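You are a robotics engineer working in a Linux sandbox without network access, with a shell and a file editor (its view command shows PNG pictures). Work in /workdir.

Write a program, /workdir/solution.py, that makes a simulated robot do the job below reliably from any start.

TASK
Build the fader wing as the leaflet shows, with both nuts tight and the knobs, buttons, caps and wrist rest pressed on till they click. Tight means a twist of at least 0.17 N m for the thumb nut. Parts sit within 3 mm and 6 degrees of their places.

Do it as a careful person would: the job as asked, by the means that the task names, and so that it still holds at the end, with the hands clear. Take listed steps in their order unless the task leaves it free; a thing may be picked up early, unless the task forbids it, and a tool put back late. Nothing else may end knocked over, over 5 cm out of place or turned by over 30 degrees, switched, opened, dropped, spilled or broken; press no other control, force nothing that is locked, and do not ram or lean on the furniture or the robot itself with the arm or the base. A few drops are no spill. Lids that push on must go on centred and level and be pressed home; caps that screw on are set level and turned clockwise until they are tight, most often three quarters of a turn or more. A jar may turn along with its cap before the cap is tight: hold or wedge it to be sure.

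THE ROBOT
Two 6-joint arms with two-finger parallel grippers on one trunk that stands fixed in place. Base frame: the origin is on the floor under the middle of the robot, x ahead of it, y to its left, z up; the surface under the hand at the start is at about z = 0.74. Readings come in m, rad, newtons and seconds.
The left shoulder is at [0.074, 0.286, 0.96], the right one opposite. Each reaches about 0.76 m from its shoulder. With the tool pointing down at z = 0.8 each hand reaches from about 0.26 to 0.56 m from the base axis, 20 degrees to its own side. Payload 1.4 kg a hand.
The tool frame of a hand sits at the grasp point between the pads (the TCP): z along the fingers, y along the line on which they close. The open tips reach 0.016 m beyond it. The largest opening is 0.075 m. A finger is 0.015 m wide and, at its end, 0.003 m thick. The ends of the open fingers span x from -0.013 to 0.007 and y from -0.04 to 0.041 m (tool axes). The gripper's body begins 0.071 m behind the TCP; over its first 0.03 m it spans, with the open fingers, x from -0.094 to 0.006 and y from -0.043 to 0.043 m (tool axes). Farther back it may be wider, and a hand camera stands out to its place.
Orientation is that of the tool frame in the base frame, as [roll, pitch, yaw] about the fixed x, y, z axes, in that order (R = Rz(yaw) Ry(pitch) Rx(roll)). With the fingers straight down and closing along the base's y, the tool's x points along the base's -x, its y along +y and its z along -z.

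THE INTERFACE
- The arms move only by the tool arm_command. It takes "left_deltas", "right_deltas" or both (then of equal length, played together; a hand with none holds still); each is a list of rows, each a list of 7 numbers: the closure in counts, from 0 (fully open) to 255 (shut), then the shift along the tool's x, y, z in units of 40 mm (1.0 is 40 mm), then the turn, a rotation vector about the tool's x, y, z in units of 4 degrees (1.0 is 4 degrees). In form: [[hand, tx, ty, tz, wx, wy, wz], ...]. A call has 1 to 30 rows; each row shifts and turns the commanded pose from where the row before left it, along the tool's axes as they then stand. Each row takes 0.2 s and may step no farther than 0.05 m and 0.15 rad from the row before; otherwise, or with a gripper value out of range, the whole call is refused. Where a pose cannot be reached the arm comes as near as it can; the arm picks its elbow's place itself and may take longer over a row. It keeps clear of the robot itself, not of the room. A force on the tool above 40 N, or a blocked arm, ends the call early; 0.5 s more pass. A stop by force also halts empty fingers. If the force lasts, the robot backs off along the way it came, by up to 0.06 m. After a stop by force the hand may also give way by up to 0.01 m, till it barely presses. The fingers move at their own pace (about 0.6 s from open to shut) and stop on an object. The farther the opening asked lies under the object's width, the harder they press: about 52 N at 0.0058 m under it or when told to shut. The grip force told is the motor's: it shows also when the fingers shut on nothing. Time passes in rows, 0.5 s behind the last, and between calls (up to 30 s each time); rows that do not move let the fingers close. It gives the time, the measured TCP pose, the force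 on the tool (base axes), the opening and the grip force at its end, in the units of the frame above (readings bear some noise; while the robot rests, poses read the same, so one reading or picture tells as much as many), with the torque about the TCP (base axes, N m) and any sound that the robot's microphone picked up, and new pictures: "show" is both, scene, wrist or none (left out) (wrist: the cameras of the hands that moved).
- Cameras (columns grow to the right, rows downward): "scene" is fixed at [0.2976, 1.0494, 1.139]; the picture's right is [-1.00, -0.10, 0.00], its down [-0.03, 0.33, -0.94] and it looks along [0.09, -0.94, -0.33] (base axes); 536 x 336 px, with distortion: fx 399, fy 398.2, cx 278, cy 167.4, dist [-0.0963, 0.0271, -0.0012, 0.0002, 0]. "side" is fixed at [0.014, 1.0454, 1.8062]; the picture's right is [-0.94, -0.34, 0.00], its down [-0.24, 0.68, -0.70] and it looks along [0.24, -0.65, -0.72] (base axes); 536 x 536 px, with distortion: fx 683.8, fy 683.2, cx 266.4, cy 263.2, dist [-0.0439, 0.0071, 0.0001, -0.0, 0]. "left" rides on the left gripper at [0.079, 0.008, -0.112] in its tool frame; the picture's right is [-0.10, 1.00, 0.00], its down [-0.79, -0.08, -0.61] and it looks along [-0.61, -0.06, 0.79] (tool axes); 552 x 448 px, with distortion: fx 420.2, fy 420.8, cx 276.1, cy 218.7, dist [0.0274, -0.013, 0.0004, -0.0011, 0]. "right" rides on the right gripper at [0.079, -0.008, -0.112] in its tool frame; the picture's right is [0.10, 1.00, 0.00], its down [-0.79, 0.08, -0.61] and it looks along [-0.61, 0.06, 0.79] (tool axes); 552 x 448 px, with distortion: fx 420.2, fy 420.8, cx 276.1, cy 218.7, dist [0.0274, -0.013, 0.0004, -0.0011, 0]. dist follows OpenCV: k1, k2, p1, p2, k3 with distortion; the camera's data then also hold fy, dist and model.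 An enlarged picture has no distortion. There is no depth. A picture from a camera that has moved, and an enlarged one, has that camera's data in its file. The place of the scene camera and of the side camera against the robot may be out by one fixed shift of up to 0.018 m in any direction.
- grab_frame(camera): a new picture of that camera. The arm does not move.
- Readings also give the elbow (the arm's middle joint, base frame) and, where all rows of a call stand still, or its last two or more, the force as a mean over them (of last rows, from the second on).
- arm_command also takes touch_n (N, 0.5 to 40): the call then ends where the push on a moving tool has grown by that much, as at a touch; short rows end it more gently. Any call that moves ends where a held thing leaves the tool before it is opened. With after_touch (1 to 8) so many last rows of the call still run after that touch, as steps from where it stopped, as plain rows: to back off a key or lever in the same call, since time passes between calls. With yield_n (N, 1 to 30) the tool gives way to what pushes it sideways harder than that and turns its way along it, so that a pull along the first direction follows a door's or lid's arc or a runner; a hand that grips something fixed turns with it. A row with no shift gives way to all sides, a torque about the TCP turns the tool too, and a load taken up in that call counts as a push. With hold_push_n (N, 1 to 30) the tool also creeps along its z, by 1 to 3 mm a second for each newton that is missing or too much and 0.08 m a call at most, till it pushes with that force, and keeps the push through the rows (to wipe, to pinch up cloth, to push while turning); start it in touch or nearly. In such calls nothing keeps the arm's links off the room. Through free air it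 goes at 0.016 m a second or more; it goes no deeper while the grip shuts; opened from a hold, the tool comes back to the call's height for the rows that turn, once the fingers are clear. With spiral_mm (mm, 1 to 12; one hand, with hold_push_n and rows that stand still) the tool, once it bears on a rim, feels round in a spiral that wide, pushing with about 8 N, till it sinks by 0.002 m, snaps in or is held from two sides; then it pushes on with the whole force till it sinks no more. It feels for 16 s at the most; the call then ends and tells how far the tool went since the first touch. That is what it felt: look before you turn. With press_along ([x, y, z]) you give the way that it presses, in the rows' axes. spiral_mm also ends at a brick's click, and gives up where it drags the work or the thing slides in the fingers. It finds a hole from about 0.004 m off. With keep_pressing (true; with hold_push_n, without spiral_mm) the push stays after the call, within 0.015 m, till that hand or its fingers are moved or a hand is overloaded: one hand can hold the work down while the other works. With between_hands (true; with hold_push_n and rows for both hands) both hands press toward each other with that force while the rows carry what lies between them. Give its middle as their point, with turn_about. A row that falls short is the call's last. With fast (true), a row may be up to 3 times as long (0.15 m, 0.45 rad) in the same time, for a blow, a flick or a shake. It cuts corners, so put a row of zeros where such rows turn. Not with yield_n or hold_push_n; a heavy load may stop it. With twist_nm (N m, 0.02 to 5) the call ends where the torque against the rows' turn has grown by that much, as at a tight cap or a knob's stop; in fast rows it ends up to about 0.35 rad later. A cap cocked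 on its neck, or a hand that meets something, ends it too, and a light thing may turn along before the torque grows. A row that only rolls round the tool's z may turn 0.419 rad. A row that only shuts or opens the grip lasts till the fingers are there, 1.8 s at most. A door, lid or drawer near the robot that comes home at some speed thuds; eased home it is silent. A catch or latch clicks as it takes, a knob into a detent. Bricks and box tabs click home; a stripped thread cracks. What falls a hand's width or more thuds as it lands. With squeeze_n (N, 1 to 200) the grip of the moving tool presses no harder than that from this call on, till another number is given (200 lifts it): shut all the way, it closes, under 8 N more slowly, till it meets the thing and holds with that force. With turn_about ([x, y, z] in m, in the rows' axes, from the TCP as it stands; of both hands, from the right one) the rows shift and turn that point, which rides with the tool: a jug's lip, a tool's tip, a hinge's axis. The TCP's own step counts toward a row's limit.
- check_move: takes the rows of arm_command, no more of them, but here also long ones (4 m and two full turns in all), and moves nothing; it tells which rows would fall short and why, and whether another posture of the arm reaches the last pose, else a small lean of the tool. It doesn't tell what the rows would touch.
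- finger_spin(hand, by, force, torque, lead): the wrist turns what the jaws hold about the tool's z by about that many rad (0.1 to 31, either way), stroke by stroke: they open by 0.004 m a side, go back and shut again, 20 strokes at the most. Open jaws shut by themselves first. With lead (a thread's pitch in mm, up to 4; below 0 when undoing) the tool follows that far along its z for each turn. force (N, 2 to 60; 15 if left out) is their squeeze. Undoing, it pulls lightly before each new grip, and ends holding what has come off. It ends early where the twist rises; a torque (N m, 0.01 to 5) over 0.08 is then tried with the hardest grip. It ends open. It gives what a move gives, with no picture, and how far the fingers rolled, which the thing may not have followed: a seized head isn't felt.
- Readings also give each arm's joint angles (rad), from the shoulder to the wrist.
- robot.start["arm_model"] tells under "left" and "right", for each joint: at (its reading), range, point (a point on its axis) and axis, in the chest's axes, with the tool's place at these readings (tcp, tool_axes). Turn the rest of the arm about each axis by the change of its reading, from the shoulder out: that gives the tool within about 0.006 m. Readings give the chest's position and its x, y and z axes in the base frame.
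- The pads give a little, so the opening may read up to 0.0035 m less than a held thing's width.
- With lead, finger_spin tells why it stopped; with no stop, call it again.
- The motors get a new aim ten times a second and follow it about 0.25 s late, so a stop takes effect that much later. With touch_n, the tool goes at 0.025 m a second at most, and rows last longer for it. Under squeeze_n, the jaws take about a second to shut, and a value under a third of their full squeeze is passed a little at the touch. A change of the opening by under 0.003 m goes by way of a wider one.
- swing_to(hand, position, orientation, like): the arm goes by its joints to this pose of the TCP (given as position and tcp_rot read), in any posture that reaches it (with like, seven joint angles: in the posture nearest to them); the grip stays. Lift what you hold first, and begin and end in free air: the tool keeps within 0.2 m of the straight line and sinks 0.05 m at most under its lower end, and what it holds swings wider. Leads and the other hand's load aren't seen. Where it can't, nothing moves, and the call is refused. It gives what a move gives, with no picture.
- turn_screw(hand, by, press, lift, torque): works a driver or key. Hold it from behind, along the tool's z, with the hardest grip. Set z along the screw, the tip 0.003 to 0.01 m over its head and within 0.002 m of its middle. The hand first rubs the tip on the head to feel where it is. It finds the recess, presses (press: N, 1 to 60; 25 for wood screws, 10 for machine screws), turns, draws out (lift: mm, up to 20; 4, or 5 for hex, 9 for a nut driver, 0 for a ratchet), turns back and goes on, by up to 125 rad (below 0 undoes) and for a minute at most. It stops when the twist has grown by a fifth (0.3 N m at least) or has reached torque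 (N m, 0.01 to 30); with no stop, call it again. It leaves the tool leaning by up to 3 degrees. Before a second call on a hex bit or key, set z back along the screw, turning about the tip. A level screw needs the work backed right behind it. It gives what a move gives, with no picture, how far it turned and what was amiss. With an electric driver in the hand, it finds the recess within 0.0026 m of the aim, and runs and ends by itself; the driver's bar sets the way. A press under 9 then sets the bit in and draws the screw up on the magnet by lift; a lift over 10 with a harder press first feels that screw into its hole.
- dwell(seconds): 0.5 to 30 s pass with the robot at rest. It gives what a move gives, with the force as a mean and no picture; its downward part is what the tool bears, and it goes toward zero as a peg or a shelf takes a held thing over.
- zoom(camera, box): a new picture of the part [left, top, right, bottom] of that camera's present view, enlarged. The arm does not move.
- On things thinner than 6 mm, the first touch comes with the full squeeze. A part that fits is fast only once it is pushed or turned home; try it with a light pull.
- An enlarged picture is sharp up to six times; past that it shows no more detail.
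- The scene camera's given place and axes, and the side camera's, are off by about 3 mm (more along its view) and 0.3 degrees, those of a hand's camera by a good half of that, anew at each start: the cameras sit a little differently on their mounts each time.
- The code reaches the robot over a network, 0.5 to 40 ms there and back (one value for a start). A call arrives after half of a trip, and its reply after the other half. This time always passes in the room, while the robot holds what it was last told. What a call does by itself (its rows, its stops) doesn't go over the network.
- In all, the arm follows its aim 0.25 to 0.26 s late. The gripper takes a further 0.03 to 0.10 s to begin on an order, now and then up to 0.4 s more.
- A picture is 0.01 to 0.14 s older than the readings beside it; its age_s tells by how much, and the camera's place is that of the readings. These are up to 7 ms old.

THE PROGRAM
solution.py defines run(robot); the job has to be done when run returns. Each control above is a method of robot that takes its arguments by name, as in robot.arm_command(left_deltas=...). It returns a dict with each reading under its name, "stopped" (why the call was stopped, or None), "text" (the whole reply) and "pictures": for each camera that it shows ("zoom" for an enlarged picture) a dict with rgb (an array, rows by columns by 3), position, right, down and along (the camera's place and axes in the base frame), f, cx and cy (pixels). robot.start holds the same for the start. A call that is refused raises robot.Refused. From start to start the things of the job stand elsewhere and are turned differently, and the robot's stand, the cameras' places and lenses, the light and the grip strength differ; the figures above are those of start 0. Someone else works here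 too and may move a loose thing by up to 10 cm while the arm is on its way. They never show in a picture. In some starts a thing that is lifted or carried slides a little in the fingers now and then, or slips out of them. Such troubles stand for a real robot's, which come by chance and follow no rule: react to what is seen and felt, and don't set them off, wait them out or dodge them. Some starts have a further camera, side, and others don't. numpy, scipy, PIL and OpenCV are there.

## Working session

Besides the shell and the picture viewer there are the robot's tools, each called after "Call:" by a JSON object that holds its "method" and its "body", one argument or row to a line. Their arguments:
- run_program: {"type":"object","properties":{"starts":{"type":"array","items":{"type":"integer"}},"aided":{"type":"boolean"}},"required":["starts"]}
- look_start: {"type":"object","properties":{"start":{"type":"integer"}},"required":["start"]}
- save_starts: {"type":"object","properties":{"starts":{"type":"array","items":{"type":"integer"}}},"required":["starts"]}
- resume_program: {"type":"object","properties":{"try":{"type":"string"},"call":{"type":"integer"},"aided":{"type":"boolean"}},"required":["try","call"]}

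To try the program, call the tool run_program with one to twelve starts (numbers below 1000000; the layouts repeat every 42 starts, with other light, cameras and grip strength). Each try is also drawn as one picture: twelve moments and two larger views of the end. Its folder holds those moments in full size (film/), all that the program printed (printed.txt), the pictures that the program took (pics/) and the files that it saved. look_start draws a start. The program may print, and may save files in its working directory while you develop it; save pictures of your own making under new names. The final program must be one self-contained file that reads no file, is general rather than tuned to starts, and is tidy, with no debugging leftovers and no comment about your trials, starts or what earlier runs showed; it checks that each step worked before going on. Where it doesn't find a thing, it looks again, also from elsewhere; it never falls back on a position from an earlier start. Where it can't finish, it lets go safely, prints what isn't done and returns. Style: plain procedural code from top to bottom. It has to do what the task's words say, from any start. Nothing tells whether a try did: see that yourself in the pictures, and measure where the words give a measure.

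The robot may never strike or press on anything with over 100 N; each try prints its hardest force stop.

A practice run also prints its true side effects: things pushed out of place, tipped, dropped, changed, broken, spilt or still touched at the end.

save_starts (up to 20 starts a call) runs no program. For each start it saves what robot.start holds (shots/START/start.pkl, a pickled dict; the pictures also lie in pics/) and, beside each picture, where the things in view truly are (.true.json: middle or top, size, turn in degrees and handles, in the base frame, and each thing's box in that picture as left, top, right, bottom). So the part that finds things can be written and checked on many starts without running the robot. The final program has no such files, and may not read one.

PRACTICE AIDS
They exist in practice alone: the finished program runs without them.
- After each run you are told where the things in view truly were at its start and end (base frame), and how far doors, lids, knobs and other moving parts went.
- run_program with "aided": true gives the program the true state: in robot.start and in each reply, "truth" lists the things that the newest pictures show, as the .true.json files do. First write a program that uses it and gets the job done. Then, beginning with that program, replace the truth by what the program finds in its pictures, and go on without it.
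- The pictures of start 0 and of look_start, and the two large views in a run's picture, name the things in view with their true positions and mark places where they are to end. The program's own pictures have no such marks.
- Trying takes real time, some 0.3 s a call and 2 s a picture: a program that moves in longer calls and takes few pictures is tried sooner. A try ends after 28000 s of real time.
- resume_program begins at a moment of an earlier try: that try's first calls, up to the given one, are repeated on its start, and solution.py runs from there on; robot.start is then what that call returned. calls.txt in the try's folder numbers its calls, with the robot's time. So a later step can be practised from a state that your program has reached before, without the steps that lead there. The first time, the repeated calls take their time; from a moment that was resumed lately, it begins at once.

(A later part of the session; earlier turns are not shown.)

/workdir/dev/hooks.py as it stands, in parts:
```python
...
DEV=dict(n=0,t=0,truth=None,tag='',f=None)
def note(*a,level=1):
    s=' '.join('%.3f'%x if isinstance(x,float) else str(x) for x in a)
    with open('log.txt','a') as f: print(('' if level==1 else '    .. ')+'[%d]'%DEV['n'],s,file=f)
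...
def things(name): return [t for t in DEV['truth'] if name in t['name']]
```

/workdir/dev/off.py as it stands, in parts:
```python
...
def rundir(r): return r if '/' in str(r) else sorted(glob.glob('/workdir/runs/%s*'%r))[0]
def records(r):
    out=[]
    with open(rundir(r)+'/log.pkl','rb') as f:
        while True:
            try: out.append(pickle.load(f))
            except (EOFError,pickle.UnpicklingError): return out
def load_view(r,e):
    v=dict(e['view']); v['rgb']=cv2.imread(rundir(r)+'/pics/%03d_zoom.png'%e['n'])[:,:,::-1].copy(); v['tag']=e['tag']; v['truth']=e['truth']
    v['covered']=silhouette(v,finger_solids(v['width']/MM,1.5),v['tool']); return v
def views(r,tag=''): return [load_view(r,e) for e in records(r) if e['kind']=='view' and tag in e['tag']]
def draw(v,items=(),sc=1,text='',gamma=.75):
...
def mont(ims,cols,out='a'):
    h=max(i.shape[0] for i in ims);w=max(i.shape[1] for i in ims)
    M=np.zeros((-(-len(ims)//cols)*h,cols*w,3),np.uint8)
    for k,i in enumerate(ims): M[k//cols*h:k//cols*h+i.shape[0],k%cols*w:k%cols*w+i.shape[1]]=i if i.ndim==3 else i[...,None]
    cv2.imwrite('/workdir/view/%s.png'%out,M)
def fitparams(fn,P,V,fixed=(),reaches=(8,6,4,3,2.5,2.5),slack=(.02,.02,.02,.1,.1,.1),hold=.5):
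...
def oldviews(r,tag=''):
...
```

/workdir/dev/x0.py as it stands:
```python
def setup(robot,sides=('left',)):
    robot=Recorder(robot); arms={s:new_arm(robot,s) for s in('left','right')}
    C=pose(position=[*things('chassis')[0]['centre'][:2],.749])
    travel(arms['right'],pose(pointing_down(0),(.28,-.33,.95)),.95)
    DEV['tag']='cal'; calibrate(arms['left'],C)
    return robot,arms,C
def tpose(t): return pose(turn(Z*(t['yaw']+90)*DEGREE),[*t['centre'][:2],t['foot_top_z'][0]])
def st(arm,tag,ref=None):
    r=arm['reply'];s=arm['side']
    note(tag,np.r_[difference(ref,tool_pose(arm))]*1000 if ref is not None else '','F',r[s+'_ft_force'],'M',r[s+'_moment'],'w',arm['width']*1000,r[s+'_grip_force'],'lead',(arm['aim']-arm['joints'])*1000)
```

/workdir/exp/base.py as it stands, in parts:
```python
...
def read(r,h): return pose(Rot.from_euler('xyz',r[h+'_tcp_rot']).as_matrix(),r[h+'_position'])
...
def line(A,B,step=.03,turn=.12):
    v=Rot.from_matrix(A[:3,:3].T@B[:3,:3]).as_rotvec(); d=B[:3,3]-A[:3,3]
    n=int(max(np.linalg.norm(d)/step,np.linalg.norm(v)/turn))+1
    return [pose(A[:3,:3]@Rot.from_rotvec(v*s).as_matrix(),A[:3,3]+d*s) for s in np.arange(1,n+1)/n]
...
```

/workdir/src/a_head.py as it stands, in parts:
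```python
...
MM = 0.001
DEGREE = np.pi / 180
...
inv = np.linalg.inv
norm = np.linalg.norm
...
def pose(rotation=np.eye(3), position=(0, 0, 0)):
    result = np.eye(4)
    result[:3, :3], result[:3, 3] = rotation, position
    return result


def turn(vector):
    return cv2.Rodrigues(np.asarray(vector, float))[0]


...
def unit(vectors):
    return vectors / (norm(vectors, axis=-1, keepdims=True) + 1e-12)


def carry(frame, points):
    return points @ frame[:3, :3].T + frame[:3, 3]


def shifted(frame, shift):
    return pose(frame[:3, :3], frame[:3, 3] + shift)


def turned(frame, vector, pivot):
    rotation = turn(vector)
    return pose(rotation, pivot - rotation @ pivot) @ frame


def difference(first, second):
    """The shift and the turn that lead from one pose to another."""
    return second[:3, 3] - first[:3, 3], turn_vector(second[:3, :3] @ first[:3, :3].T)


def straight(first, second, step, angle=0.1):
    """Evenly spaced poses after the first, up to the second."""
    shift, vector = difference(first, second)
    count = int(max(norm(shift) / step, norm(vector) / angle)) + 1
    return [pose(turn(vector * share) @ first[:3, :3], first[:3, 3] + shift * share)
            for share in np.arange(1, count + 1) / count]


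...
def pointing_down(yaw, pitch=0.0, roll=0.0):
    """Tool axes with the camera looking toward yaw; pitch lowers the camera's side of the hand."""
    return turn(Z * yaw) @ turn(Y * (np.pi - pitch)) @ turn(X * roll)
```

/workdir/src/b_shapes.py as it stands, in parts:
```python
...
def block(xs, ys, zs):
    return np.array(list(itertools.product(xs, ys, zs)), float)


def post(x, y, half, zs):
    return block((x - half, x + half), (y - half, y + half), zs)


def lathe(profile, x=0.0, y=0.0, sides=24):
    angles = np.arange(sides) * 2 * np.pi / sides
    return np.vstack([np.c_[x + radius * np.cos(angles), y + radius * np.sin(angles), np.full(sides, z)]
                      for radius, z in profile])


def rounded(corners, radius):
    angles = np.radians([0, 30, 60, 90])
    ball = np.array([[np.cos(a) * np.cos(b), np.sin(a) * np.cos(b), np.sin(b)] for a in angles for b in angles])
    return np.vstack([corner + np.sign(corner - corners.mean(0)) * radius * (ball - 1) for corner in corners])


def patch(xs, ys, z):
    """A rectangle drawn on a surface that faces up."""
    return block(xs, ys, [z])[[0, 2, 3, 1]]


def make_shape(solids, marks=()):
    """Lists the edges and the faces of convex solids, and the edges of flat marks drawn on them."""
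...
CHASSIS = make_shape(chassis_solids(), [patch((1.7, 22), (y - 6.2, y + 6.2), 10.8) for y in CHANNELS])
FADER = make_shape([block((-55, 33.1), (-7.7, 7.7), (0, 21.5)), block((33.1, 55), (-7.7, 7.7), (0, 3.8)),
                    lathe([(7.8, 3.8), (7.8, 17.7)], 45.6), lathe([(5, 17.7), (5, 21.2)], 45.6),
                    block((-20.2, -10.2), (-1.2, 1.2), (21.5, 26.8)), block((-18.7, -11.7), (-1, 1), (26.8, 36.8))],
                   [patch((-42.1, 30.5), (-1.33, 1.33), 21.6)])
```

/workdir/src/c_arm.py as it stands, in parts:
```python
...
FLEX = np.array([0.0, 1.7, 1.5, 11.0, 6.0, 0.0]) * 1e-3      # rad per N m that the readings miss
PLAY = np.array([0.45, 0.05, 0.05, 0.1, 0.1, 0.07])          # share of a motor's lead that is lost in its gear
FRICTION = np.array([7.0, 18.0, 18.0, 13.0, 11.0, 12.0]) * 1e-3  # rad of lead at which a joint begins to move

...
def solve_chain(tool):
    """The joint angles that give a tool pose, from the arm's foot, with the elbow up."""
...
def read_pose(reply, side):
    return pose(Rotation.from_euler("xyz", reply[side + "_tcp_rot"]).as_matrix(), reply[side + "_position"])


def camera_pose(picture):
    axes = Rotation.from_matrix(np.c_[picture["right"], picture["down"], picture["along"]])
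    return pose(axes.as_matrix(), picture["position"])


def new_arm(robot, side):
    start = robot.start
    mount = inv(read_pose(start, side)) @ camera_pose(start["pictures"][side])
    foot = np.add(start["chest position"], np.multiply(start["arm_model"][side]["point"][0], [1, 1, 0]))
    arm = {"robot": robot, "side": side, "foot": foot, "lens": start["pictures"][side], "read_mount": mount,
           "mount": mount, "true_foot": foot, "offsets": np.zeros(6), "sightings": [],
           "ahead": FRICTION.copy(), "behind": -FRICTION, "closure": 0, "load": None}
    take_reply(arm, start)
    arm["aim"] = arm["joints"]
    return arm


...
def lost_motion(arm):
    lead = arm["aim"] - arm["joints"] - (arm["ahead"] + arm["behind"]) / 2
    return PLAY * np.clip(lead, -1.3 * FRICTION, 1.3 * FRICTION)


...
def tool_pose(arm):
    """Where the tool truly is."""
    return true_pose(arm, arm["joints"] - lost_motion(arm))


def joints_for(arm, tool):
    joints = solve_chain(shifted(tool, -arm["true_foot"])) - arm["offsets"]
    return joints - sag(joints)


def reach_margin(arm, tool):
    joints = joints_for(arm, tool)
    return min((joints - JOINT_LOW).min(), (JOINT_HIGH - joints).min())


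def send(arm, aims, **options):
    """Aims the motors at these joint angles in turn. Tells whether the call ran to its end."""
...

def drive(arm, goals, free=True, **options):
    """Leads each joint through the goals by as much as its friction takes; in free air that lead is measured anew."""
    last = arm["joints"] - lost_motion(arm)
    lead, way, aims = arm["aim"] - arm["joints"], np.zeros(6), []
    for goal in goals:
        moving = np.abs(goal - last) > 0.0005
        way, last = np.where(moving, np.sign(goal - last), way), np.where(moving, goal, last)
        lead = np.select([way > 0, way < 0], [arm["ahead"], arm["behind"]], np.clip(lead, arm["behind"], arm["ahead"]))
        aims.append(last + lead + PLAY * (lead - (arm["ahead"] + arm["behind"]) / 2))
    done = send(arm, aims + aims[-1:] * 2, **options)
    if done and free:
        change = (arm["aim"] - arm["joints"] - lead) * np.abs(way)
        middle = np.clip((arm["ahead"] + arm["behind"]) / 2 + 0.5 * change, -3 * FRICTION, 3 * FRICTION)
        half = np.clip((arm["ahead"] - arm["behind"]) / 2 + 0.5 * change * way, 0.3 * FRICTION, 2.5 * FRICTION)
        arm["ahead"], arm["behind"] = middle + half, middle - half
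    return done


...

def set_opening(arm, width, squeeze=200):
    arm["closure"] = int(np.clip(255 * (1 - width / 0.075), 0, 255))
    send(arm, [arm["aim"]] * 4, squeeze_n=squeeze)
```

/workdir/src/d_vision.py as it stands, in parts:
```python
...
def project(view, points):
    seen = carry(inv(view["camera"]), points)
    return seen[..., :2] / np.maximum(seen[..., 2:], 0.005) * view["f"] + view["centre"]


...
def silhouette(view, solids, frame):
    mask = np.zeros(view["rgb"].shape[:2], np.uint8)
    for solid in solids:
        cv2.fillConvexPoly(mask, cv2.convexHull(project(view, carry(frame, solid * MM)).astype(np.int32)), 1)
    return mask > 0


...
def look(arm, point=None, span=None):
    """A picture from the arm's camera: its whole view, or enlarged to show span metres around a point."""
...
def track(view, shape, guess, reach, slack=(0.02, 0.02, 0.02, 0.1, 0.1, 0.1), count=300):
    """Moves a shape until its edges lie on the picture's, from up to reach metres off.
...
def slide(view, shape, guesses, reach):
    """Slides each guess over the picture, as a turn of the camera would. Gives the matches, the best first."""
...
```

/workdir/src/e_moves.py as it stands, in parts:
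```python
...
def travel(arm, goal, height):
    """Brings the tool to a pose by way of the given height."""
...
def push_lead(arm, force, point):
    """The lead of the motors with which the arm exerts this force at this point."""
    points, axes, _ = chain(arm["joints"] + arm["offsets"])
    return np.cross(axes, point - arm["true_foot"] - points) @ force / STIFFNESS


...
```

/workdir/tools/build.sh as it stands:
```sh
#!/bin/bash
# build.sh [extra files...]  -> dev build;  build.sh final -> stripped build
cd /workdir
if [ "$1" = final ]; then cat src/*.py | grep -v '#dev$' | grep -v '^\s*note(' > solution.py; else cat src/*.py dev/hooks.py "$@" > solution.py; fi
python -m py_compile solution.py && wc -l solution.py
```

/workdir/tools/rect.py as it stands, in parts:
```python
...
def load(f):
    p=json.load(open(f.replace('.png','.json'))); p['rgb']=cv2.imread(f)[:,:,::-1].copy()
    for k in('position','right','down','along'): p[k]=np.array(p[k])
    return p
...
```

```bash
cd /workdir && cat > /tmp/a.py <<'EOF'
exec(open('/workdir/dev/off.py').read())
sg=np.array([1,1,-1,1,-1,1])*1000
R=[[e for e in records(r) if e['kind']=='step'] for r in('012_start0','012_start13')]
f=lambda x:' '.join('%5.1f'%a for a in x)
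for a,b in zip(*R): print(a['what'].ljust(6),'%5.2f'%(a['aim'][0]/.007),f(a['q']*sg),'|',f((a['aim']-a['q'])*sg),'||',f((b['aim']-b['q'])*sg))
EOF
python /tmp/a.py
```

```text
init   -3.00 -16.8 -28.9 -40.4 -27.8 -22.4 -23.4 |  -4.2 -25.1 -13.6 -11.2 -10.6 -12.6 ||  -7.5 -25.4 -12.0  -8.5 -10.3  -9.9
ramp   -2.75 -16.4 -28.2 -39.7 -27.9 -22.4 -23.0 |  -2.8 -21.3  -9.8  -7.9  -7.9 -10.0 ||  -4.8 -21.1  -4.6  -4.2  -7.4  -5.9
ramp   -2.50 -16.1 -27.6 -40.0 -28.8 -22.4 -22.6 |  -1.4 -17.4  -5.0  -3.7  -5.1  -7.4 ||  -3.7 -16.6   0.0  -0.9  -4.6  -3.7
ramp   -2.25 -15.0 -27.0 -39.5 -28.2 -20.5 -21.5 |  -0.7 -13.5  -1.0  -1.1  -4.2  -5.5 ||  -1.5 -12.3   4.2   1.2  -2.8  -1.2
ramp   -2.00 -13.4 -26.7 -39.0 -28.0 -20.5 -21.9 |  -0.6  -9.3   3.0   2.0  -1.5  -2.1 ||  -1.4  -7.6  10.0   5.4   0.0   0.2
ramp   -1.75 -13.6 -28.1 -40.8 -30.4 -19.9 -22.1 |   1.3  -3.4   9.3   7.6   0.6   1.1 ||   0.6  -2.9  14.2   6.1   0.9   4.4
ramp   -1.50 -12.3 -27.5 -39.9 -29.7 -18.9 -22.8 |   1.8   0.5  12.9  10.2   2.4   4.8 ||   1.4   0.6  17.0   8.7   3.7   6.4
ramp   -1.25 -12.5 -26.4 -37.5 -23.6 -17.4 -21.0 |   3.7   3.9  15.0   7.4   3.7   6.0 ||   0.9   5.2  20.5  10.7   6.5   7.3
ramp   -1.00 -12.1 -26.3 -37.0 -23.1 -17.5 -18.6 |   5.1   8.3  19.0  10.1   6.5   6.6 ||   3.0   9.4  24.0  13.2   7.2  10.6
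ramp   -0.75  -9.3 -26.6 -35.8 -23.8 -17.9 -15.8 |   4.0  13.1  22.3  14.1   9.7   6.8 ||   3.2  12.7  22.0  14.1  10.9  10.0
ramp   -0.50  -7.5 -25.5 -30.9 -21.6 -13.2 -14.0 |   4.0  16.5  21.9  15.1   7.7   8.0 ||   5.4  16.3  16.6   8.1   9.8   9.4
ramp   -0.25  -7.6 -24.3 -23.9 -15.2 -11.4 -13.0 |   5.8  19.8  19.4  11.9   8.6  10.0 ||   6.5  22.0  22.8  13.8  12.5  10.8
ramp    0.00  -5.0 -19.6 -21.4 -14.0 -11.6  -6.4 |   5.0  19.6  21.4  14.0  11.6   6.4 ||   2.3  20.3  18.4  11.2  15.7   5.9
ramp    0.25  -2.6 -18.8 -20.1 -13.6 -11.7  -4.1 |   4.4  23.3  24.6  16.8  14.4   7.1 ||   3.3  25.0  22.7  14.1  18.5   6.1
ramp    0.50   0.5 -13.5 -17.0 -10.9  -7.0   0.0 |   3.0  22.5  26.0  17.4  12.5   6.0 ||   5.5  16.6  14.0   9.4  10.7   8.5
ramp    0.75   2.9  -6.4  -4.7   0.9  -6.0   0.3 |   2.4  19.9  18.2   8.8  14.3   8.7 ||   4.4  22.6  19.2  11.9  13.6   6.5
ramp    1.00   2.0  -1.5  -0.0   2.8  -2.6   5.6 |   5.0  19.5  18.0  10.2  13.6   6.4 ||   2.8  25.0  20.3  11.6  14.5   4.2
ramp    0.75   2.1  -1.3   1.7   4.2  -2.6   5.8 |   3.1  14.8  11.8   5.5  10.9   3.2 ||   0.9  22.1  18.1  11.2  12.7   1.1
ramp    0.50   1.9  -0.9   2.6   4.8  -2.6   3.6 |   1.6   9.9   6.4   1.7   8.1   2.4 ||   0.8  15.8  11.3   5.5  10.0  -0.3
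ramp    0.25   1.2  -0.6   3.1   5.0  -2.6   4.9 |   0.5   5.1   1.4  -1.8   5.3  -1.9 ||  -0.6  12.1   7.8   4.5   8.2  -3.0
ramp    0.00   0.9  -1.4   1.9   4.0  -4.5   4.6 |  -0.9   1.4  -1.9  -4.0   4.5  -4.6 ||   0.0   7.5   2.8   0.7   5.4  -6.6
ramp   -0.25  -0.1  -1.1   1.8   3.7  -4.5   5.6 |  -1.7  -3.4  -6.3  -6.9   1.8  -8.6 ||  -2.5   4.8   0.5   0.0   4.6  -8.3
ramp   -0.50  -1.9  -2.4   0.0   2.2  -4.1   1.7 |  -1.6  -6.6  -9.0  -8.7  -1.4  -7.7 ||  -3.3   0.2  -4.1  -3.3   1.8 -10.4
ramp   -0.75  -1.9  -1.8  -0.6   2.2  -6.6   1.7 |  -3.3 -11.7 -12.9 -11.9  -1.6 -10.7 ||  -3.9  -3.4  -6.4  -5.1  -1.0 -11.2
ramp   -1.00  -2.5  -1.9  -0.8   2.1  -6.6  -0.9 |  -4.5 -16.1 -17.2 -15.1  -4.4 -11.1 ||  -6.1  -7.7 -11.0  -8.5  -1.8 -12.7
ramp   -1.25  -5.6  -2.5  -2.6   0.9  -6.5  -5.1 |  -3.2 -20.0 -19.9 -17.1  -7.2  -9.9 ||  -7.5 -11.7 -15.0 -11.8  -4.7 -12.1
ramp   -1.50  -5.6  -3.8 -15.8  -8.2  -7.4  -7.1 |  -4.9 -23.2 -11.2 -11.3  -9.1 -10.9 ||  -5.6 -16.2  -1.4  -3.9  -7.1 -12.7
ramp   -1.75  -7.2  -4.9 -17.6 -11.1  -7.7 -10.7 |  -5.1 -26.6 -13.9 -11.6 -11.6 -10.3 ||  -5.5 -21.5  -7.6  -8.1  -9.9 -15.8
ramp   -2.00  -7.3 -11.4 -22.8 -13.7 -12.7 -12.9 |  -6.7 -24.6 -13.2 -12.3  -9.3 -11.1 ||  -5.6 -25.7 -10.7  -8.1 -11.9 -14.0
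ramp   -2.25 -10.1  -9.8 -20.6 -11.8 -12.0 -16.7 |  -5.6 -30.7 -19.9 -17.5 -12.8 -10.3 ||  -2.9 -28.3 -12.6  -9.6 -13.8 -12.6
ramp   -2.50 -10.8 -15.9 -26.0 -15.3 -17.9 -17.4 |  -6.7 -29.1 -19.0 -17.2  -9.6 -12.6 ||  -2.3 -28.7 -13.2 -10.7 -14.9  -7.2
step    2.00   9.6  13.8  11.2   5.6   5.8  11.2 |   4.4  22.2  24.8  20.4  16.2  12.8 ||   5.1  23.7  23.3  19.5  12.8  13.5
wait    2.00   9.8  16.2  16.3  12.2   8.7  16.4 |   4.2  19.8  19.7  13.8  13.3   7.6 ||   4.8  23.0  23.1  16.9  10.9   9.3
step   -2.00  -7.6 -10.1 -20.8 -10.4 -11.4 -13.1 |  -6.4 -25.9 -15.2 -15.6 -10.6 -10.9 ||  -2.5 -30.1 -14.1 -16.2 -12.3 -16.1
wait   -2.00  -7.6 -11.2 -23.2 -15.2 -12.3 -13.1 |  -6.4 -24.8 -12.8 -10.8  -9.7 -10.9 ||  -2.2 -28.5 -11.1 -11.6 -10.6 -12.6
step    4.00  25.7  51.7  44.2  29.4  30.6  34.2 |   2.3  20.3  27.8  22.6  13.4  13.8 ||   2.6  18.0  16.4  13.3  14.6  14.0
wait    4.00  25.5  51.8  49.3  37.6  34.9  36.9 |   2.5  20.2  22.7  14.4   9.1  11.1 ||   2.4  16.5  14.4   6.0  12.5   8.8
step   -4.00 -28.3 -50.9 -54.3 -32.7 -28.1 -31.8 |   0.3 -21.1 -17.7 -19.3 -15.9 -16.2 ||  -2.6 -22.5 -17.5 -18.0 -11.3 -17.1
wait   -4.00 -29.4 -51.3 -57.1 -36.4 -30.6 -37.9 |   1.4 -20.7 -14.9 -15.6 -13.4 -10.1 ||  -1.9 -23.4 -17.9 -15.1  -9.9  -9.4
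slow4   2.00   7.9  16.6  14.8  12.6   9.2   9.4 |   6.1  19.4  21.2  13.4  12.8  14.6 ||   3.2  21.6  18.0   6.4  13.1  11.6
slow4  -2.00  -9.0 -13.2 -23.8 -13.8 -12.4  -9.3 |  -5.0 -22.8 -12.2 -12.2  -9.6 -14.7 ||  -1.7 -25.7 -10.7  -8.3 -15.0  -8.1
slow8   2.00   8.0  13.8  12.3  11.6   8.5  13.6 |   6.0  22.2  23.7  14.4  13.5  10.4 ||   5.0  24.9  23.7  15.6   8.9   8.5
slow8  -2.00  -7.8  -8.6 -16.9  -8.3  -9.2 -14.4 |  -6.2 -27.4 -19.1 -17.7 -12.8  -9.6 ||  -3.2 -31.2 -18.0 -16.0 -12.6  -8.6
slow16  2.00   6.8  16.8  11.8   7.1  11.9  11.4 |   7.2  19.2  24.2  18.9  10.1  12.6 ||   9.4  23.7  20.8  11.9   8.0  12.8
slow16 -2.00  -8.5  -7.4 -17.2  -9.5  -8.3 -12.1 |  -5.5 -28.6 -18.8 -16.5 -13.7 -11.9 ||  -4.7 -31.9 -17.5 -14.6  -8.6 -13.1
slow28  2.00   6.0  15.7  14.7  12.8   7.2  14.6 |   8.0  20.3  21.3  13.2  14.8   9.4 ||  10.7  27.9  27.6  18.4   8.8  12.1
slow28 -2.00  -9.7  -5.3 -15.8  -8.9  -7.6 -14.2 |  -4.3 -30.7 -20.2 -17.1 -14.4  -9.8 ||  -1.8 -31.1 -13.4 -11.5 -14.6 -10.2
```

```bash
cd /workdir && cat > /tmp/a.py <<'EOF'
exec(open('/workdir/dev/off.py').read())
f=lambda x:' '.join('%5.1f'%a for a in x)
for r in('012_start0',):
    V=views(r); Rr=records(r); R=[e for e in Rr if e['kind']=='step' and e['v']]; calls={e['n']:e['r'] for e in Rr if e['kind']=='call'}
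    C=pose(position=[*V[0]['truth'][0]['centre'][:2],.749]); v=V[0]; eye=v['camera'][:3,3]
    G=[turned(C,unit(C[:3,3]-eye)*roll,eye) for roll in np.linspace(-.1,.1,9)]
    C,s=max((track(v,CHASSIS,g,.008) for g in slide(v,CHASSIS,G,.04)[:4]),key=lambda x:x[1]); C,s=track(v,CHASSIS,C,.004,count=1000)
    T0=v['tool']; foot=np.array([.06,.3,.96])
    for v,e in zip(V,R):
        C2,s=track(v,CHASSIS,C,.003,count=1500); T=C@inv(C2)@v['tool']; rr=calls[v['n']-1]; Tr=read_pose(rr,'left')
        j=json.load(open(rundir(r)+'/pics/%03d_zoom.json'%v['n'])); ja=np.delete(rr['left_joint angles'],2)
        qt=solve_chain(shifted(T,-foot)); qr=solve_chain(shifted(Tr,-foot))
        if v is V[0]: q0=qt;qr0=qr;ja0=ja;Tr0=Tr; M0=inv(camera_pose(j))@Tr
        qc=solve_chain(shifted(camera_pose(j)@M0,-foot))
        print('%5.1f'%(e['aim'][0]*1e3),f((qt-q0)[[0,4,5]]*1e3),'|rd',f((qr-qr0)[[0,1,2,4,5]]*1e3),'|cam',f((qc-qr0)[[0,1,2,4,5]]*1e3),'|ja',f((ja-ja0)[[0,1,2,4,5]]*1e3),'|',f(((T-T0)[:3,3]-(Tr-Tr0)[:3,3])*1e3))
EOF
python /tmp/a.py
```

```text
[ WARN:0@0.273] global loadsave.cpp:275 findDecoder imread_('/workdir/runs/012_start0/pics/004_zoom.png'): can't open/read file: check file path/integrity
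Traceback (most recent call last):
  File "/tmp/a.py", line 4, in <module>
    V=views(r); Rr=records(r); R=[e for e in Rr if e['kind']=='step' and e['v']]; calls={e['n']:e['r'] for e in Rr if e['kind']=='call'}
  File "<string>", line 20, in views
  File "<string>", line 18, in load_view
TypeError: 'NoneType' object is not subscriptable
```

```bash
cd /workdir && ls runs/012_start0/pics | head -14; head -5 runs/012_start0/calls.txt; ls runs/011_start0/pics | grep png | tr '\n' ' '
```

```text
000_left.json
000_left.png
000_right.json
000_right.png
000_scene.json
000_scene.png
000_side.json
000_side.png
005_zoom.json
005_zoom.png
007_zoom.json
007_zoom.png
009_zoom.json
009_zoom.png
1 3.8 s arm_command
2 5.3 s arm_command
3 6.2 s arm_command
4 6.3 s zoom
5 7.2 s arm_command
000_left.png 000_right.png 000_scene.png 000_side.png 004_zoom.png 006_zoom.png 009_zoom.png 012_zoom.png 015_zoom.png 018_zoom.png 021_zoom.png 024_zoom.png 038_zoom.png 040_zoom.png 043_zoom.png 045_zoom.png 048_zoom.png 050_zoom.png 064_zoom.png 066_zoom.png 069_zoom.png 071_zoom.png 074_zoom.png 076_zoom.png 096_zoom.png 118_zoom.png 125_zoom.png 138_zoom.png 149_zoom.png 151_zoom.png 153_zoom.png 155_zoom.png 159_zoom.png 
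```

```bash
cd /workdir && python - <<'EOF'
s=open('dev/off.py').read()
s=s.replace("""            except (EOFError,pickle.UnpicklingError): return out
""","""            except (EOFError,pickle.UnpicklingError): break
    F=sorted(glob.glob(rundir(r)+'/pics/*_zoom.png'),key=lambda f:int(os.path.basename(f).split('_')[0])); V=[e for e in out if e['kind']=='view']
    for e,f in zip(V,F[-len(V):] if len(F)>len(V)+1 else F): e['file']=f
    return out
""").replace("cv2.imread(rundir(r)+'/pics/%03d_zoom.png'%e['n'])","cv2.imread(e['file'])").replace("v['tag']=e['tag'];","v['tag']=e['tag']; v['file']=e['file'];")
open('dev/off.py','w').write(s)
EOF
sed -i "s|open(rundir(r)+'/pics/%03d_zoom.json'%v\['n'\])|open(v['file'][:-3]+'json')|" /tmp/a.py; python /tmp/a.py
```

```text
-19.2   0.0   0.0   0.0 |rd   0.0   0.0   0.0   0.0   0.0 |cam   0.0  -0.0   0.0   0.0   0.0 |ja   0.0   0.0   0.0   0.0   0.0 |   0.3   0.1   0.0
-17.5  -0.4  -0.3  -0.7 |rd   0.3   0.6   0.3   0.0   0.3 |cam   0.1   0.2   1.2  -0.4   0.3 |ja   0.0   0.0   0.0   2.0   0.0 |  -0.1  -0.1  -0.1
-15.7  -0.4  -0.1  -0.6 |rd   1.4   1.2  -0.2  -1.8   1.4 |cam   1.3   0.6   0.9  -0.8   0.4 |ja   0.0   0.0   0.0   2.0   0.0 |  -0.1  -0.9   0.0
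-14.0   1.4   2.5   1.9 |rd   3.1   1.5  -0.7  -1.9   1.1 |cam   3.5   0.9   0.9  -0.6   1.2 |ja  -1.0   0.0   0.0   2.0   0.0 |   0.1  -1.3   0.1
-12.2   1.5   2.8   2.2 |rd   2.9   0.1   1.1  -2.5   0.9 |cam   3.3   1.2   0.3  -2.1   1.1 |ja  -1.0   0.0   0.0   4.0   0.0 |   0.1  -1.3   0.1
-10.5   1.5   2.6   2.0 |rd   4.1   0.7   0.2  -3.5   0.1 |cam   4.7   0.7   0.6  -2.2   1.3 |ja  -3.0   2.0   0.0   4.0   0.0 |  -0.1  -1.7   0.1
 -8.7  -0.1   0.1   0.1 |rd   3.9   1.8  -2.2  -5.0   1.9 |cam   4.9   2.2  -1.9  -3.6   2.7 |ja  -3.0   2.0  -2.0   4.0  -1.0 |  -0.7  -2.1   0.0
 -7.0   1.4   2.1   3.8 |rd   4.3   1.9  -2.7  -4.9   4.3 |cam   5.2   2.3  -2.2  -3.6   4.6 |ja  -3.0   2.0  -2.0   5.0  -3.0 |  -0.2  -2.1  -0.0
 -5.2   4.3   1.7   8.6 |rd   7.1   1.6  -3.9  -4.5   7.2 |cam   8.1   2.3  -3.9  -3.7   8.7 |ja  -7.0   2.0  -6.0   5.0  -7.0 |  -0.2  -1.9  -0.0
 -3.5   5.9  -2.5  10.0 |rd   8.9   2.8  -8.8  -9.2   9.0 |cam   9.3   2.3  -7.6  -8.2  10.1 |ja  -8.0   2.0  -9.0   9.0  -8.0 |  -0.4  -2.0   0.1
 -1.7   5.8  -4.2  10.8 |rd   8.8   4.0 -15.8 -11.0   9.9 |cam  10.1   4.5 -14.2  -9.8  12.4 |ja  -8.0   4.0 -14.0  11.0 -10.0 |  -0.4  -2.0  -0.3
  0.0   8.0  -5.5  16.3 |rd  11.5   8.6 -18.3 -10.8  16.5 |cam  12.4   9.0 -18.1 -10.9  17.3 |ja -10.0   9.0 -20.0  12.0 -15.0 |  -0.5  -1.9  -0.1
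  1.7   9.9  -5.5  18.4 |rd  13.8   9.4 -19.6 -10.7  18.9 |cam  13.9  10.0 -18.6 -11.1  18.9 |ja -12.0   9.0 -20.0  12.0 -17.0 |  -0.6  -2.1  -0.1
  3.5  14.0  -7.7  25.9 |rd  16.9  14.7 -22.8 -15.4  23.0 |cam  17.6  16.1 -23.4 -13.8  25.3 |ja -15.0  16.0 -25.0  14.0 -24.0 |  -0.6  -2.0  -0.2
  5.2  16.7  -9.1  27.0 |rd  19.3  21.8 -35.1 -16.4  23.3 |cam  19.1  22.2 -33.9 -16.3  25.0 |ja -17.0  21.0 -34.0  18.0 -24.0 |  -0.5  -1.8  -0.5
  7.0  16.5 -12.2  30.4 |rd  18.4  26.7 -39.7 -19.8  28.6 |cam  20.3  29.3 -41.7 -18.9  30.0 |ja -19.0  28.0 -42.0  19.0 -28.0 |  -0.5  -1.7  -0.6
  5.2  15.8 -13.6  29.4 |rd  18.5  27.0 -41.4 -19.8  28.7 |cam  20.4  29.5 -43.4 -18.9  30.2 |ja -19.0  28.0 -44.0  19.0 -28.0 |  -0.7  -1.7  -0.5
  3.5  15.7 -13.9  29.0 |rd  18.3  27.3 -42.3 -19.8  26.5 |cam  20.1  29.1 -42.9 -18.6  29.5 |ja -19.0  28.0 -42.0  19.0 -28.0 |  -0.9  -1.5  -0.6
  1.7  18.1 -10.5  32.0 |rd  17.6  27.6 -42.8 -19.8  27.8 |cam  18.8  28.6 -42.6 -18.5  29.4 |ja -17.0  28.0 -42.0  19.0 -28.0 |   0.0  -1.2  -0.6
  0.0  17.6 -11.2  31.3 |rd  17.3  26.9 -41.6 -17.9  27.5 |cam  17.8  27.0 -40.8 -17.0  28.9 |ja -17.0  28.0 -42.0  18.0 -28.0 |  -0.1  -0.8  -0.6
 -1.7  17.9 -10.9  31.9 |rd  16.3  27.1 -41.6 -17.9  28.5 |cam  17.3  26.8 -40.5 -17.0  28.9 |ja -15.0  28.0 -42.0  18.0 -28.0 |   0.2  -0.5  -0.5
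 -3.5  16.3 -13.1  28.3 |rd  14.5  25.8 -39.8 -18.3  24.7 |cam  15.1  26.8 -40.1 -17.0  26.4 |ja -14.0  27.0 -41.0  18.0 -26.0 |  -0.1   0.0  -0.5
 -5.2  17.3 -11.4  28.4 |rd  14.5  26.5 -39.1 -15.7  24.7 |cam  14.9  26.1 -37.1 -15.6  25.2 |ja -14.0  27.0 -39.0  16.0 -24.0 |   0.2   0.5  -0.7
 -7.0  17.2 -11.4  25.6 |rd  13.9  26.3 -38.9 -15.8  22.1 |cam  14.5  26.3 -38.0 -15.6  22.2 |ja -14.0  27.0 -39.0  16.0 -21.0 |   0.3   0.6  -0.7
 -8.7  13.2 -11.7  21.1 |rd  10.9  25.7 -37.1 -15.9  17.8 |cam  11.2  25.9 -36.2 -15.4  18.8 |ja -10.0  27.0 -37.0  16.0 -17.0 |   0.3   0.3  -0.5
-10.5  11.6 -13.6  16.3 |rd  10.8  24.5 -24.0 -15.0  15.8 |cam  10.6  24.9 -24.5 -14.7  15.7 |ja -10.0  25.0 -25.0  16.0 -14.0 |  -0.4   0.3  -0.4
-12.2  10.0 -14.1  13.6 |rd   9.2  23.4 -22.1 -14.7  12.2 |cam   9.6  23.3 -22.1 -14.5  13.1 |ja  -8.0  25.0 -23.0  16.0 -12.0 |  -0.3   0.4  -0.3
-14.0  10.8  -8.5  12.3 |rd   9.1  16.9 -16.9  -9.7  10.0 |cam   9.9  18.6 -17.3  -9.4  11.3 |ja  -8.0  20.0 -20.0  11.0 -10.0 |   0.2   0.6  -0.6
-15.7   7.1  -9.7   5.8 |rd   6.3  18.4 -19.1 -10.4   6.3 |cam   6.9  17.3 -17.8  -9.1   6.0 |ja  -5.0  18.0 -18.0  11.0  -5.0 |  -0.1   0.3  -0.2
-17.5   6.3  -4.3   5.6 |rd   5.6  12.4 -13.7  -4.5   5.6 |cam   6.6  13.9 -14.4  -3.7   6.7 |ja  -5.0  14.0 -16.0   5.0  -5.0 |   0.1   0.3  -0.5
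```

```bash
cd /workdir && cat > /tmp/a.py <<'EOF'
exec(open('/workdir/dev/off.py').read())
V=oldviews('008_start11'); V2=oldviews('008_start19'); print([(i,v['tag']) for i,v in enumerate(V2)][::4])
S=[V[i] for i in(9,13,17,24,26,34)]
mont([draw(v,sc=2)[250:730,300:850] for v in S],3)
EOF
python /tmp/a.py
```

```text
[(0, 'motor fader 90 -63'), (4, 'motor fader 0 -89'), (8, 'fader cap 0 0'), (12, 'green knob 0 -101'), (16, 'mute button 0 154'), (20, 'mute button 90 -116')]
```

View /workdir/view/a.png

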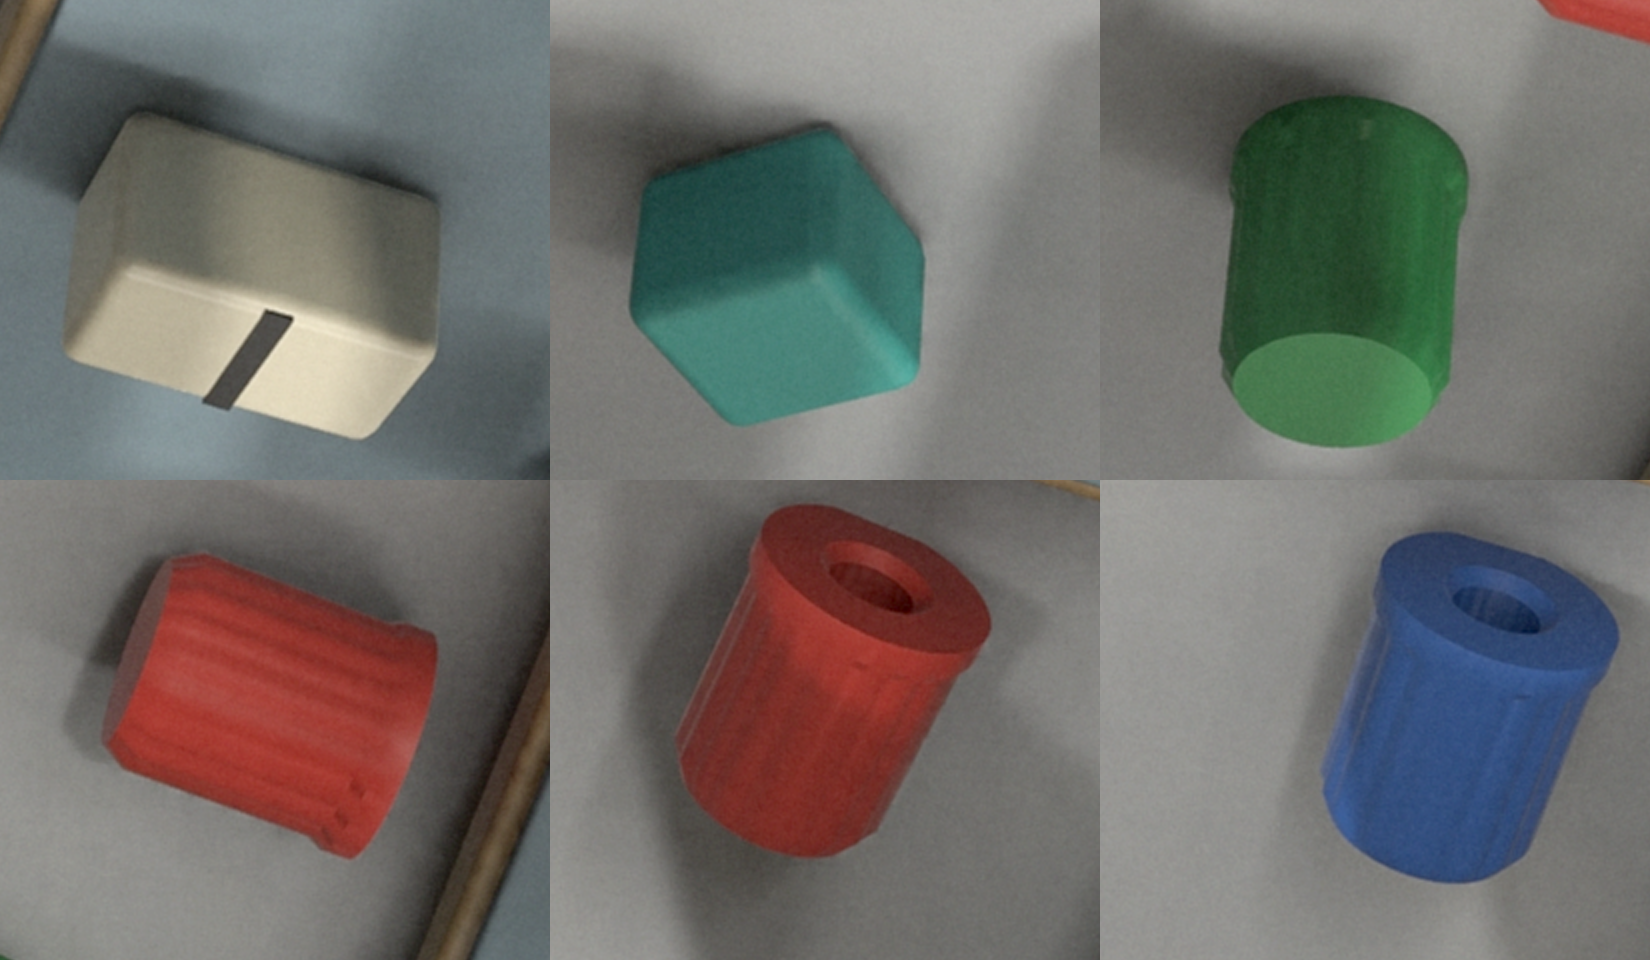

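```bash
cd /workdir && cat > /tmp/a.py <<'EOF'
exec(open('/workdir/dev/off.py').read())
ALL=oldviews('008_start11')+oldviews('008_start19')
def G(P): globals().update({'_'+k:v for k,v in P.items()})
def cap(P):
    G(P); return [rounded(np.vstack([block((-_x,_x),(-_y,_y),[0]),block((-_x2,_x2),(-_y2,_y2),[_h])]),_r)],[patch((-_bx,_bx),(-_by,_by),_bz)]
def but(P):
    G(P); return [rounded(np.vstack([post(0,0,_x,[0]),post(0,0,_x2,[_h])]),_r)],[]
def knob(P):
    G(P); return [lathe([(_r,0),(_r,_z)]),lathe([(_r1,_z),(_r2,_z2),(_r3,_h)])],[]
ims=[]
for name,fn,P,fx in(('cap',cap,dict(x=12,y=6.5,x2=11.8,y2=6.2,h=13.6,r=1.3,bx=.9,by=5.3,bz=13.6),('x',)),('button',but,dict(x=8,x2=7.5,h=13,r=1.5),('x',)),('green knob',knob,dict(r=8.25,z=2.3,r1=7.7,r2=7.3,z2=17,r3=6.2,h=19),('r',))):
    m=make_shape(*fn(P)); V=[]
    for v in ALL:
        if name+' 0' not in v['tag']: continue
        t=[t for t in v['truth'] if name in t['name'] and t['yaw']==float(v['tag'].split()[-1])][0]
        Gs=[pose(turn(Z*(t['yaw']+90+d)*DEGREE),[*t['centre'][:2],t['foot_top_z'][0]]) for d in(-4,0,4)]
        v['T'],s=track(v,m,slide(v,m,Gs,.025)[0],.002,(.02,.02,.02,.1,.1,.1)); V.append(v)
    m=fitparams(fn,P,V,fixed=fx,slack=(.01,.01,.01,.05,.05,.05))
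    for v in V[:8]:
        c=project(v,carry(v['T'],Z*.007)).astype(int); ims.append(draw(v,[(m,v['T'])])[max(c[1]-105,0):c[1]+105,max(c[0]-105,0):c[0]+105])
mont(ims,8)
EOF
python /tmp/a.py
```

```text
{'x': 12.0, 'y': 6.54, 'x2': 12.06, 'y2': 6.49, 'h': 14.22, 'r': 1.57, 'bx': 1.07, 'by': 6.1, 'bz': 14.3}
[0.96, 0.86, 0.97, 0.98, 0.97, 0.97, 0.88, 0.98]
{'x': 8.0, 'x2': 7.87, 'h': 13.27, 'r': 1.83}
[0.91, 0.88, 0.99, 0.97, 0.94, 0.79, 0.88, 0.8]
{'r': 8.25, 'z': 1.11, 'r1': 8.25, 'r2': 7.66, 'z2': 17.53, 'r3': 6.7, 'h': 19.41}
[0.8, 0.71, 0.8, 0.84, 0.78, 0.55, 0.77, 0.74]
```

View /workdir/view/a.png

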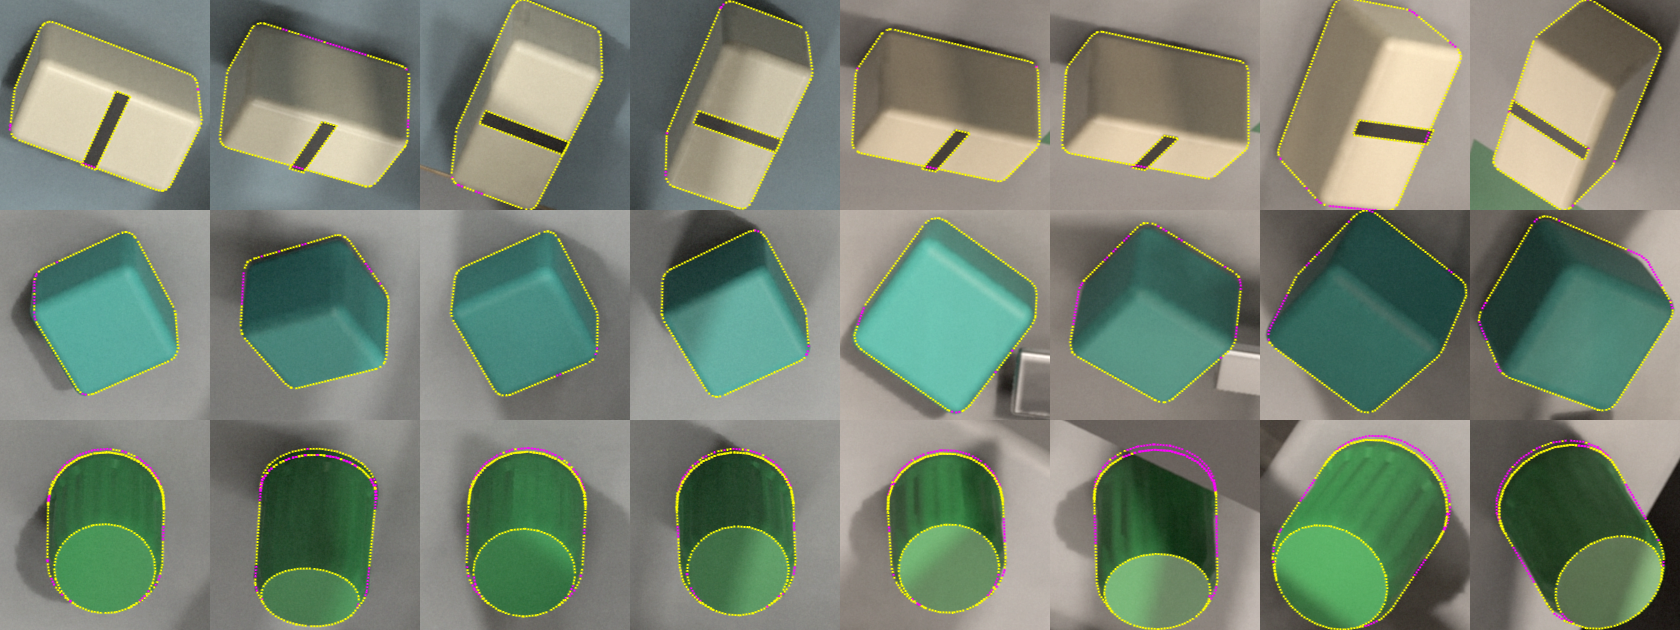

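```bash
cd /workdir && python - <<'EOF'
s=open('src/b_shapes.py').read().rstrip()+'''
CAP = make_shape([rounded(block((-12, 12), (-6.5, 6.5), (0, 14.1)), 1.5)], [patch((-1.05, 1.05), (-6.1, 6.1), 14.25)])
BUTTON = make_shape([rounded(post(0, 0, 8, (0, 13.1)), 1.7)])
KNOB = make_shape([lathe([(8.2, 0), (7.5, 17.3), (6.5, 19)])])


'''
open('src/b_shapes.py','w').write(s)
s=open('src/c_arm.py').read()
a=s.index('def drive'); b=s.index('def set_opening')
s=s[:a]+'''def drive(arm, goals, **options):
    """Takes the joints through the goals, each led by as much as its friction needs."""
    last, lead, aims = arm["joints"] - lost_motion(arm), arm["aim"] - arm["joints"] - arm["droop"], []
    lead = np.clip(lead, -0.5 * FRICTION, 0.5 * FRICTION)
    for goal in goals:
        moving = np.abs(goal - last) > 0.001
        lead, last = np.where(moving, np.sign(goal - last) * FRICTION, lead), np.where(moving, goal, last)
        aims.append(last + arm["droop"] + lead)
    return send(arm, aims + aims[-1:] * 2, **options)


def glide(arm, goal, step=0.01, **options):
    """Moves the tool on a straight line."""
    return drive(arm, [joints_for(arm, tool) for tool in straight(tool_pose(arm), goal, step)], **options)


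def run_up(arm, goal):
    """Comes down on a pose with every joint sliding, which sticking joints repeat well, and learns from the miss."""
    joints = joints_for(arm, goal)
    fall = joints - joints_for(arm, shifted(goal, Z * 0.008))
    way = np.where(fall < -0.002, -1, 1)
    run = way * np.maximum(np.abs(fall), 0.9 * FRICTION)
    first, last = joints + arm["droop"] - run - way * FRICTION, joints + arm["droop"] + way * FRICTION
    if send(arm, [first] * 2 + [(first + last) / 2] + [last] * 4):
        arm["droop"] = np.clip(arm["droop"] + 0.8 * (joints - arm["joints"] + lost_motion(arm)), -3 * FRICTION, 3 * FRICTION)


'''+s[b:]
s=s.replace('"ahead": FRICTION.copy(), "behind": -FRICTION,','"droop": np.zeros(6),')
s=s.replace('''    lead = arm["aim"] - arm["joints"] - (arm["ahead"] + arm["behind"]) / 2
    return PLAY * np.clip(lead, -1.3 * FRICTION, 1.3 * FRICTION)''','''    return PLAY * np.tanh(2.5 * (arm["aim"] - arm["joints"] - arm["droop"]) / FRICTION)''')
s=s.replace('''PLAY = np.array([0.45, 0.05, 0.05, 0.1, 0.1, 0.07])          # share of a motor's lead that is lost in its gear
FRICTION = np.array([7.0, 18.0, 18.0, 13.0, 11.0, 12.0])''','''PLAY = np.array([2.5, 0.9, 0.9, 1.3, 1.3, 0.8]) * 1e-3       # rad that a pulling motor runs ahead of its joint
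FRICTION = np.array([7.0, 23.0, 18.0, 14.0, 12.5, 12.0])''')
open('src/c_arm.py','w').write(s)
EOF
cat > dev/x3.py <<'EOF'
def home(arm,T,n=2):
    for k in range(n): run_up(arm,T); note('runup',np.r_[difference(T,tool_pose(arm))]*1000,arm['droop']*1000,level=2)
def tr(t): 
    u=min(things(t['name']),key=lambda u:norm(np.array(u['centre'])-DEV['at'])); return u['centre'],u['yaw'],u['tilt'],u['foot_top_z']
def pick(arm,t,shape,G,span,sym=1):
    P=tpose(t); P=max((P@pose(turn(Z*k*2*np.pi/sym)) for k in range(sym)),key=lambda P:-abs(joints_for(arm,P@G)[5]))
    set_opening(arm,.04); note('== margin',t['name'],reach_margin(arm,shifted(P@G,Z*.04)))
    travel(arm,shifted(P@G,Z*.04),.85); DEV['tag']='pre '+t['name']
    v=look(arm,carry(P,Z*.01),span); P2,s=track(v,shape,slide(v,shape,[P],.006)[0],.001,(.003,.003,.001,.01,.01,.05)); note('seen',float(s),np.r_[difference(P,P2)]*1000); P=P2
    glide(arm,shifted(P@G,Z*.02)); home(arm,shifted(P@G,Z*.004)); glide(arm,P@G); st(arm,'at',P@G); set_opening(arm,0); st(arm,'gripped',P@G)
    H=inv(tool_pose(arm))@P
    glide(arm,shifted(P@G,Z*.04)); DEV['tag']='held '+t['name']; H[1,3]=0
    v=look(arm,carry(tool_pose(arm)@H,Z*.01),span); P2,s=track(v,shape,v['tool']@H,.002); note('held',float(s),np.r_[difference(H,inv(v['tool'])@P2)]*1000)
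    return inv(v['tool'])@P2
def put(arm,t,shape,H,C,seat,gap,err=(0,0,0),forces=(4,8,14,20,28,0)):
    note('margin',reach_margin(arm,shifted(C@seat@inv(H),Z*.03)))
    travel(arm,shifted(C@seat@inv(H),Z*(gap+.012)),.85); DEV['at']=(C@seat)[:3,3]
    for k in range(3):
        home(arm,shifted(C@seat@inv(H),Z*gap+err),1); DEV['tag']='hover '+t['name']
        v=look(arm,DEV['at'],.12); P2,s=track(v,shape,v['tool']@H,.001,(.001,.001,.001,.01,.01,.01),count=1000); H=inv(v['tool'])@P2
        v['covered']|=silhouette(v,shape['solids'],P2); C2,s2=track(v,CHASSIS,C,.003,count=1000); note('hover',float(s),float(s2),np.r_[difference(C,C2)]*1000,'rel',np.r_[difference(C2@seat,P2)]*1000); C=C2
    T=C@seat@inv(H); p=(C@seat)[:3,3]
    glide(arm,shifted(T,Z*(gap-.006)+err),.003); st(arm,'in',T)
    for F in forces:
        send(arm,[arm['joints']+arm['droop']+push_lead(arm,-Z*F,p)+a*FRICTION*[1,1,-1,1,-1,1] for a in np.repeat([1,-1,.6,-.4,0],2)]); st(arm,'F%d'%F,T)
    DEV['tag']='put'; look(arm,p,.07)
    set_opening(arm,.03); glide(arm,shifted(T,Z*.04)); look(arm,p,.08); note(tr(t),p*1000)
def run(robot):
    robot,arms,C=setup(robot); arm=arms['left']
    t=things('motor')[0]; H=pick(arm,t,FADER,pose(pointing_down(0,.26),[-.005,0,.0255]),.12)
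    put(arm,t,FADER,H,C,pose(position=np.array([-30.6,-54,10.7])*MM),.008)
    DEV['truth']=robot.start['truth']; t=things('button')[1]; H=pick(arm,t,BUTTON,pose(pointing_down(0,0),[0.001,0,.019]),.05,4)
    put(arm,t,BUTTON,H,C,pose(position=np.array([63,54,37])*MM),.009)
    DEV['truth']=robot.start['truth']; t=things('blue')[0]; H=pick(arm,t,KNOB,pose(pointing_down(0,0),[0.001,0,.021]),.05,24)
    put(arm,t,KNOB,H,C,pose(position=np.array([99,18,37])*MM),.014)
EOF
tools/build.sh dev/x0.py dev/x3.py && python tools/dry.py 0
```

```text
632 solution.py
start 0 calls 72 rows 772 pics 29
```

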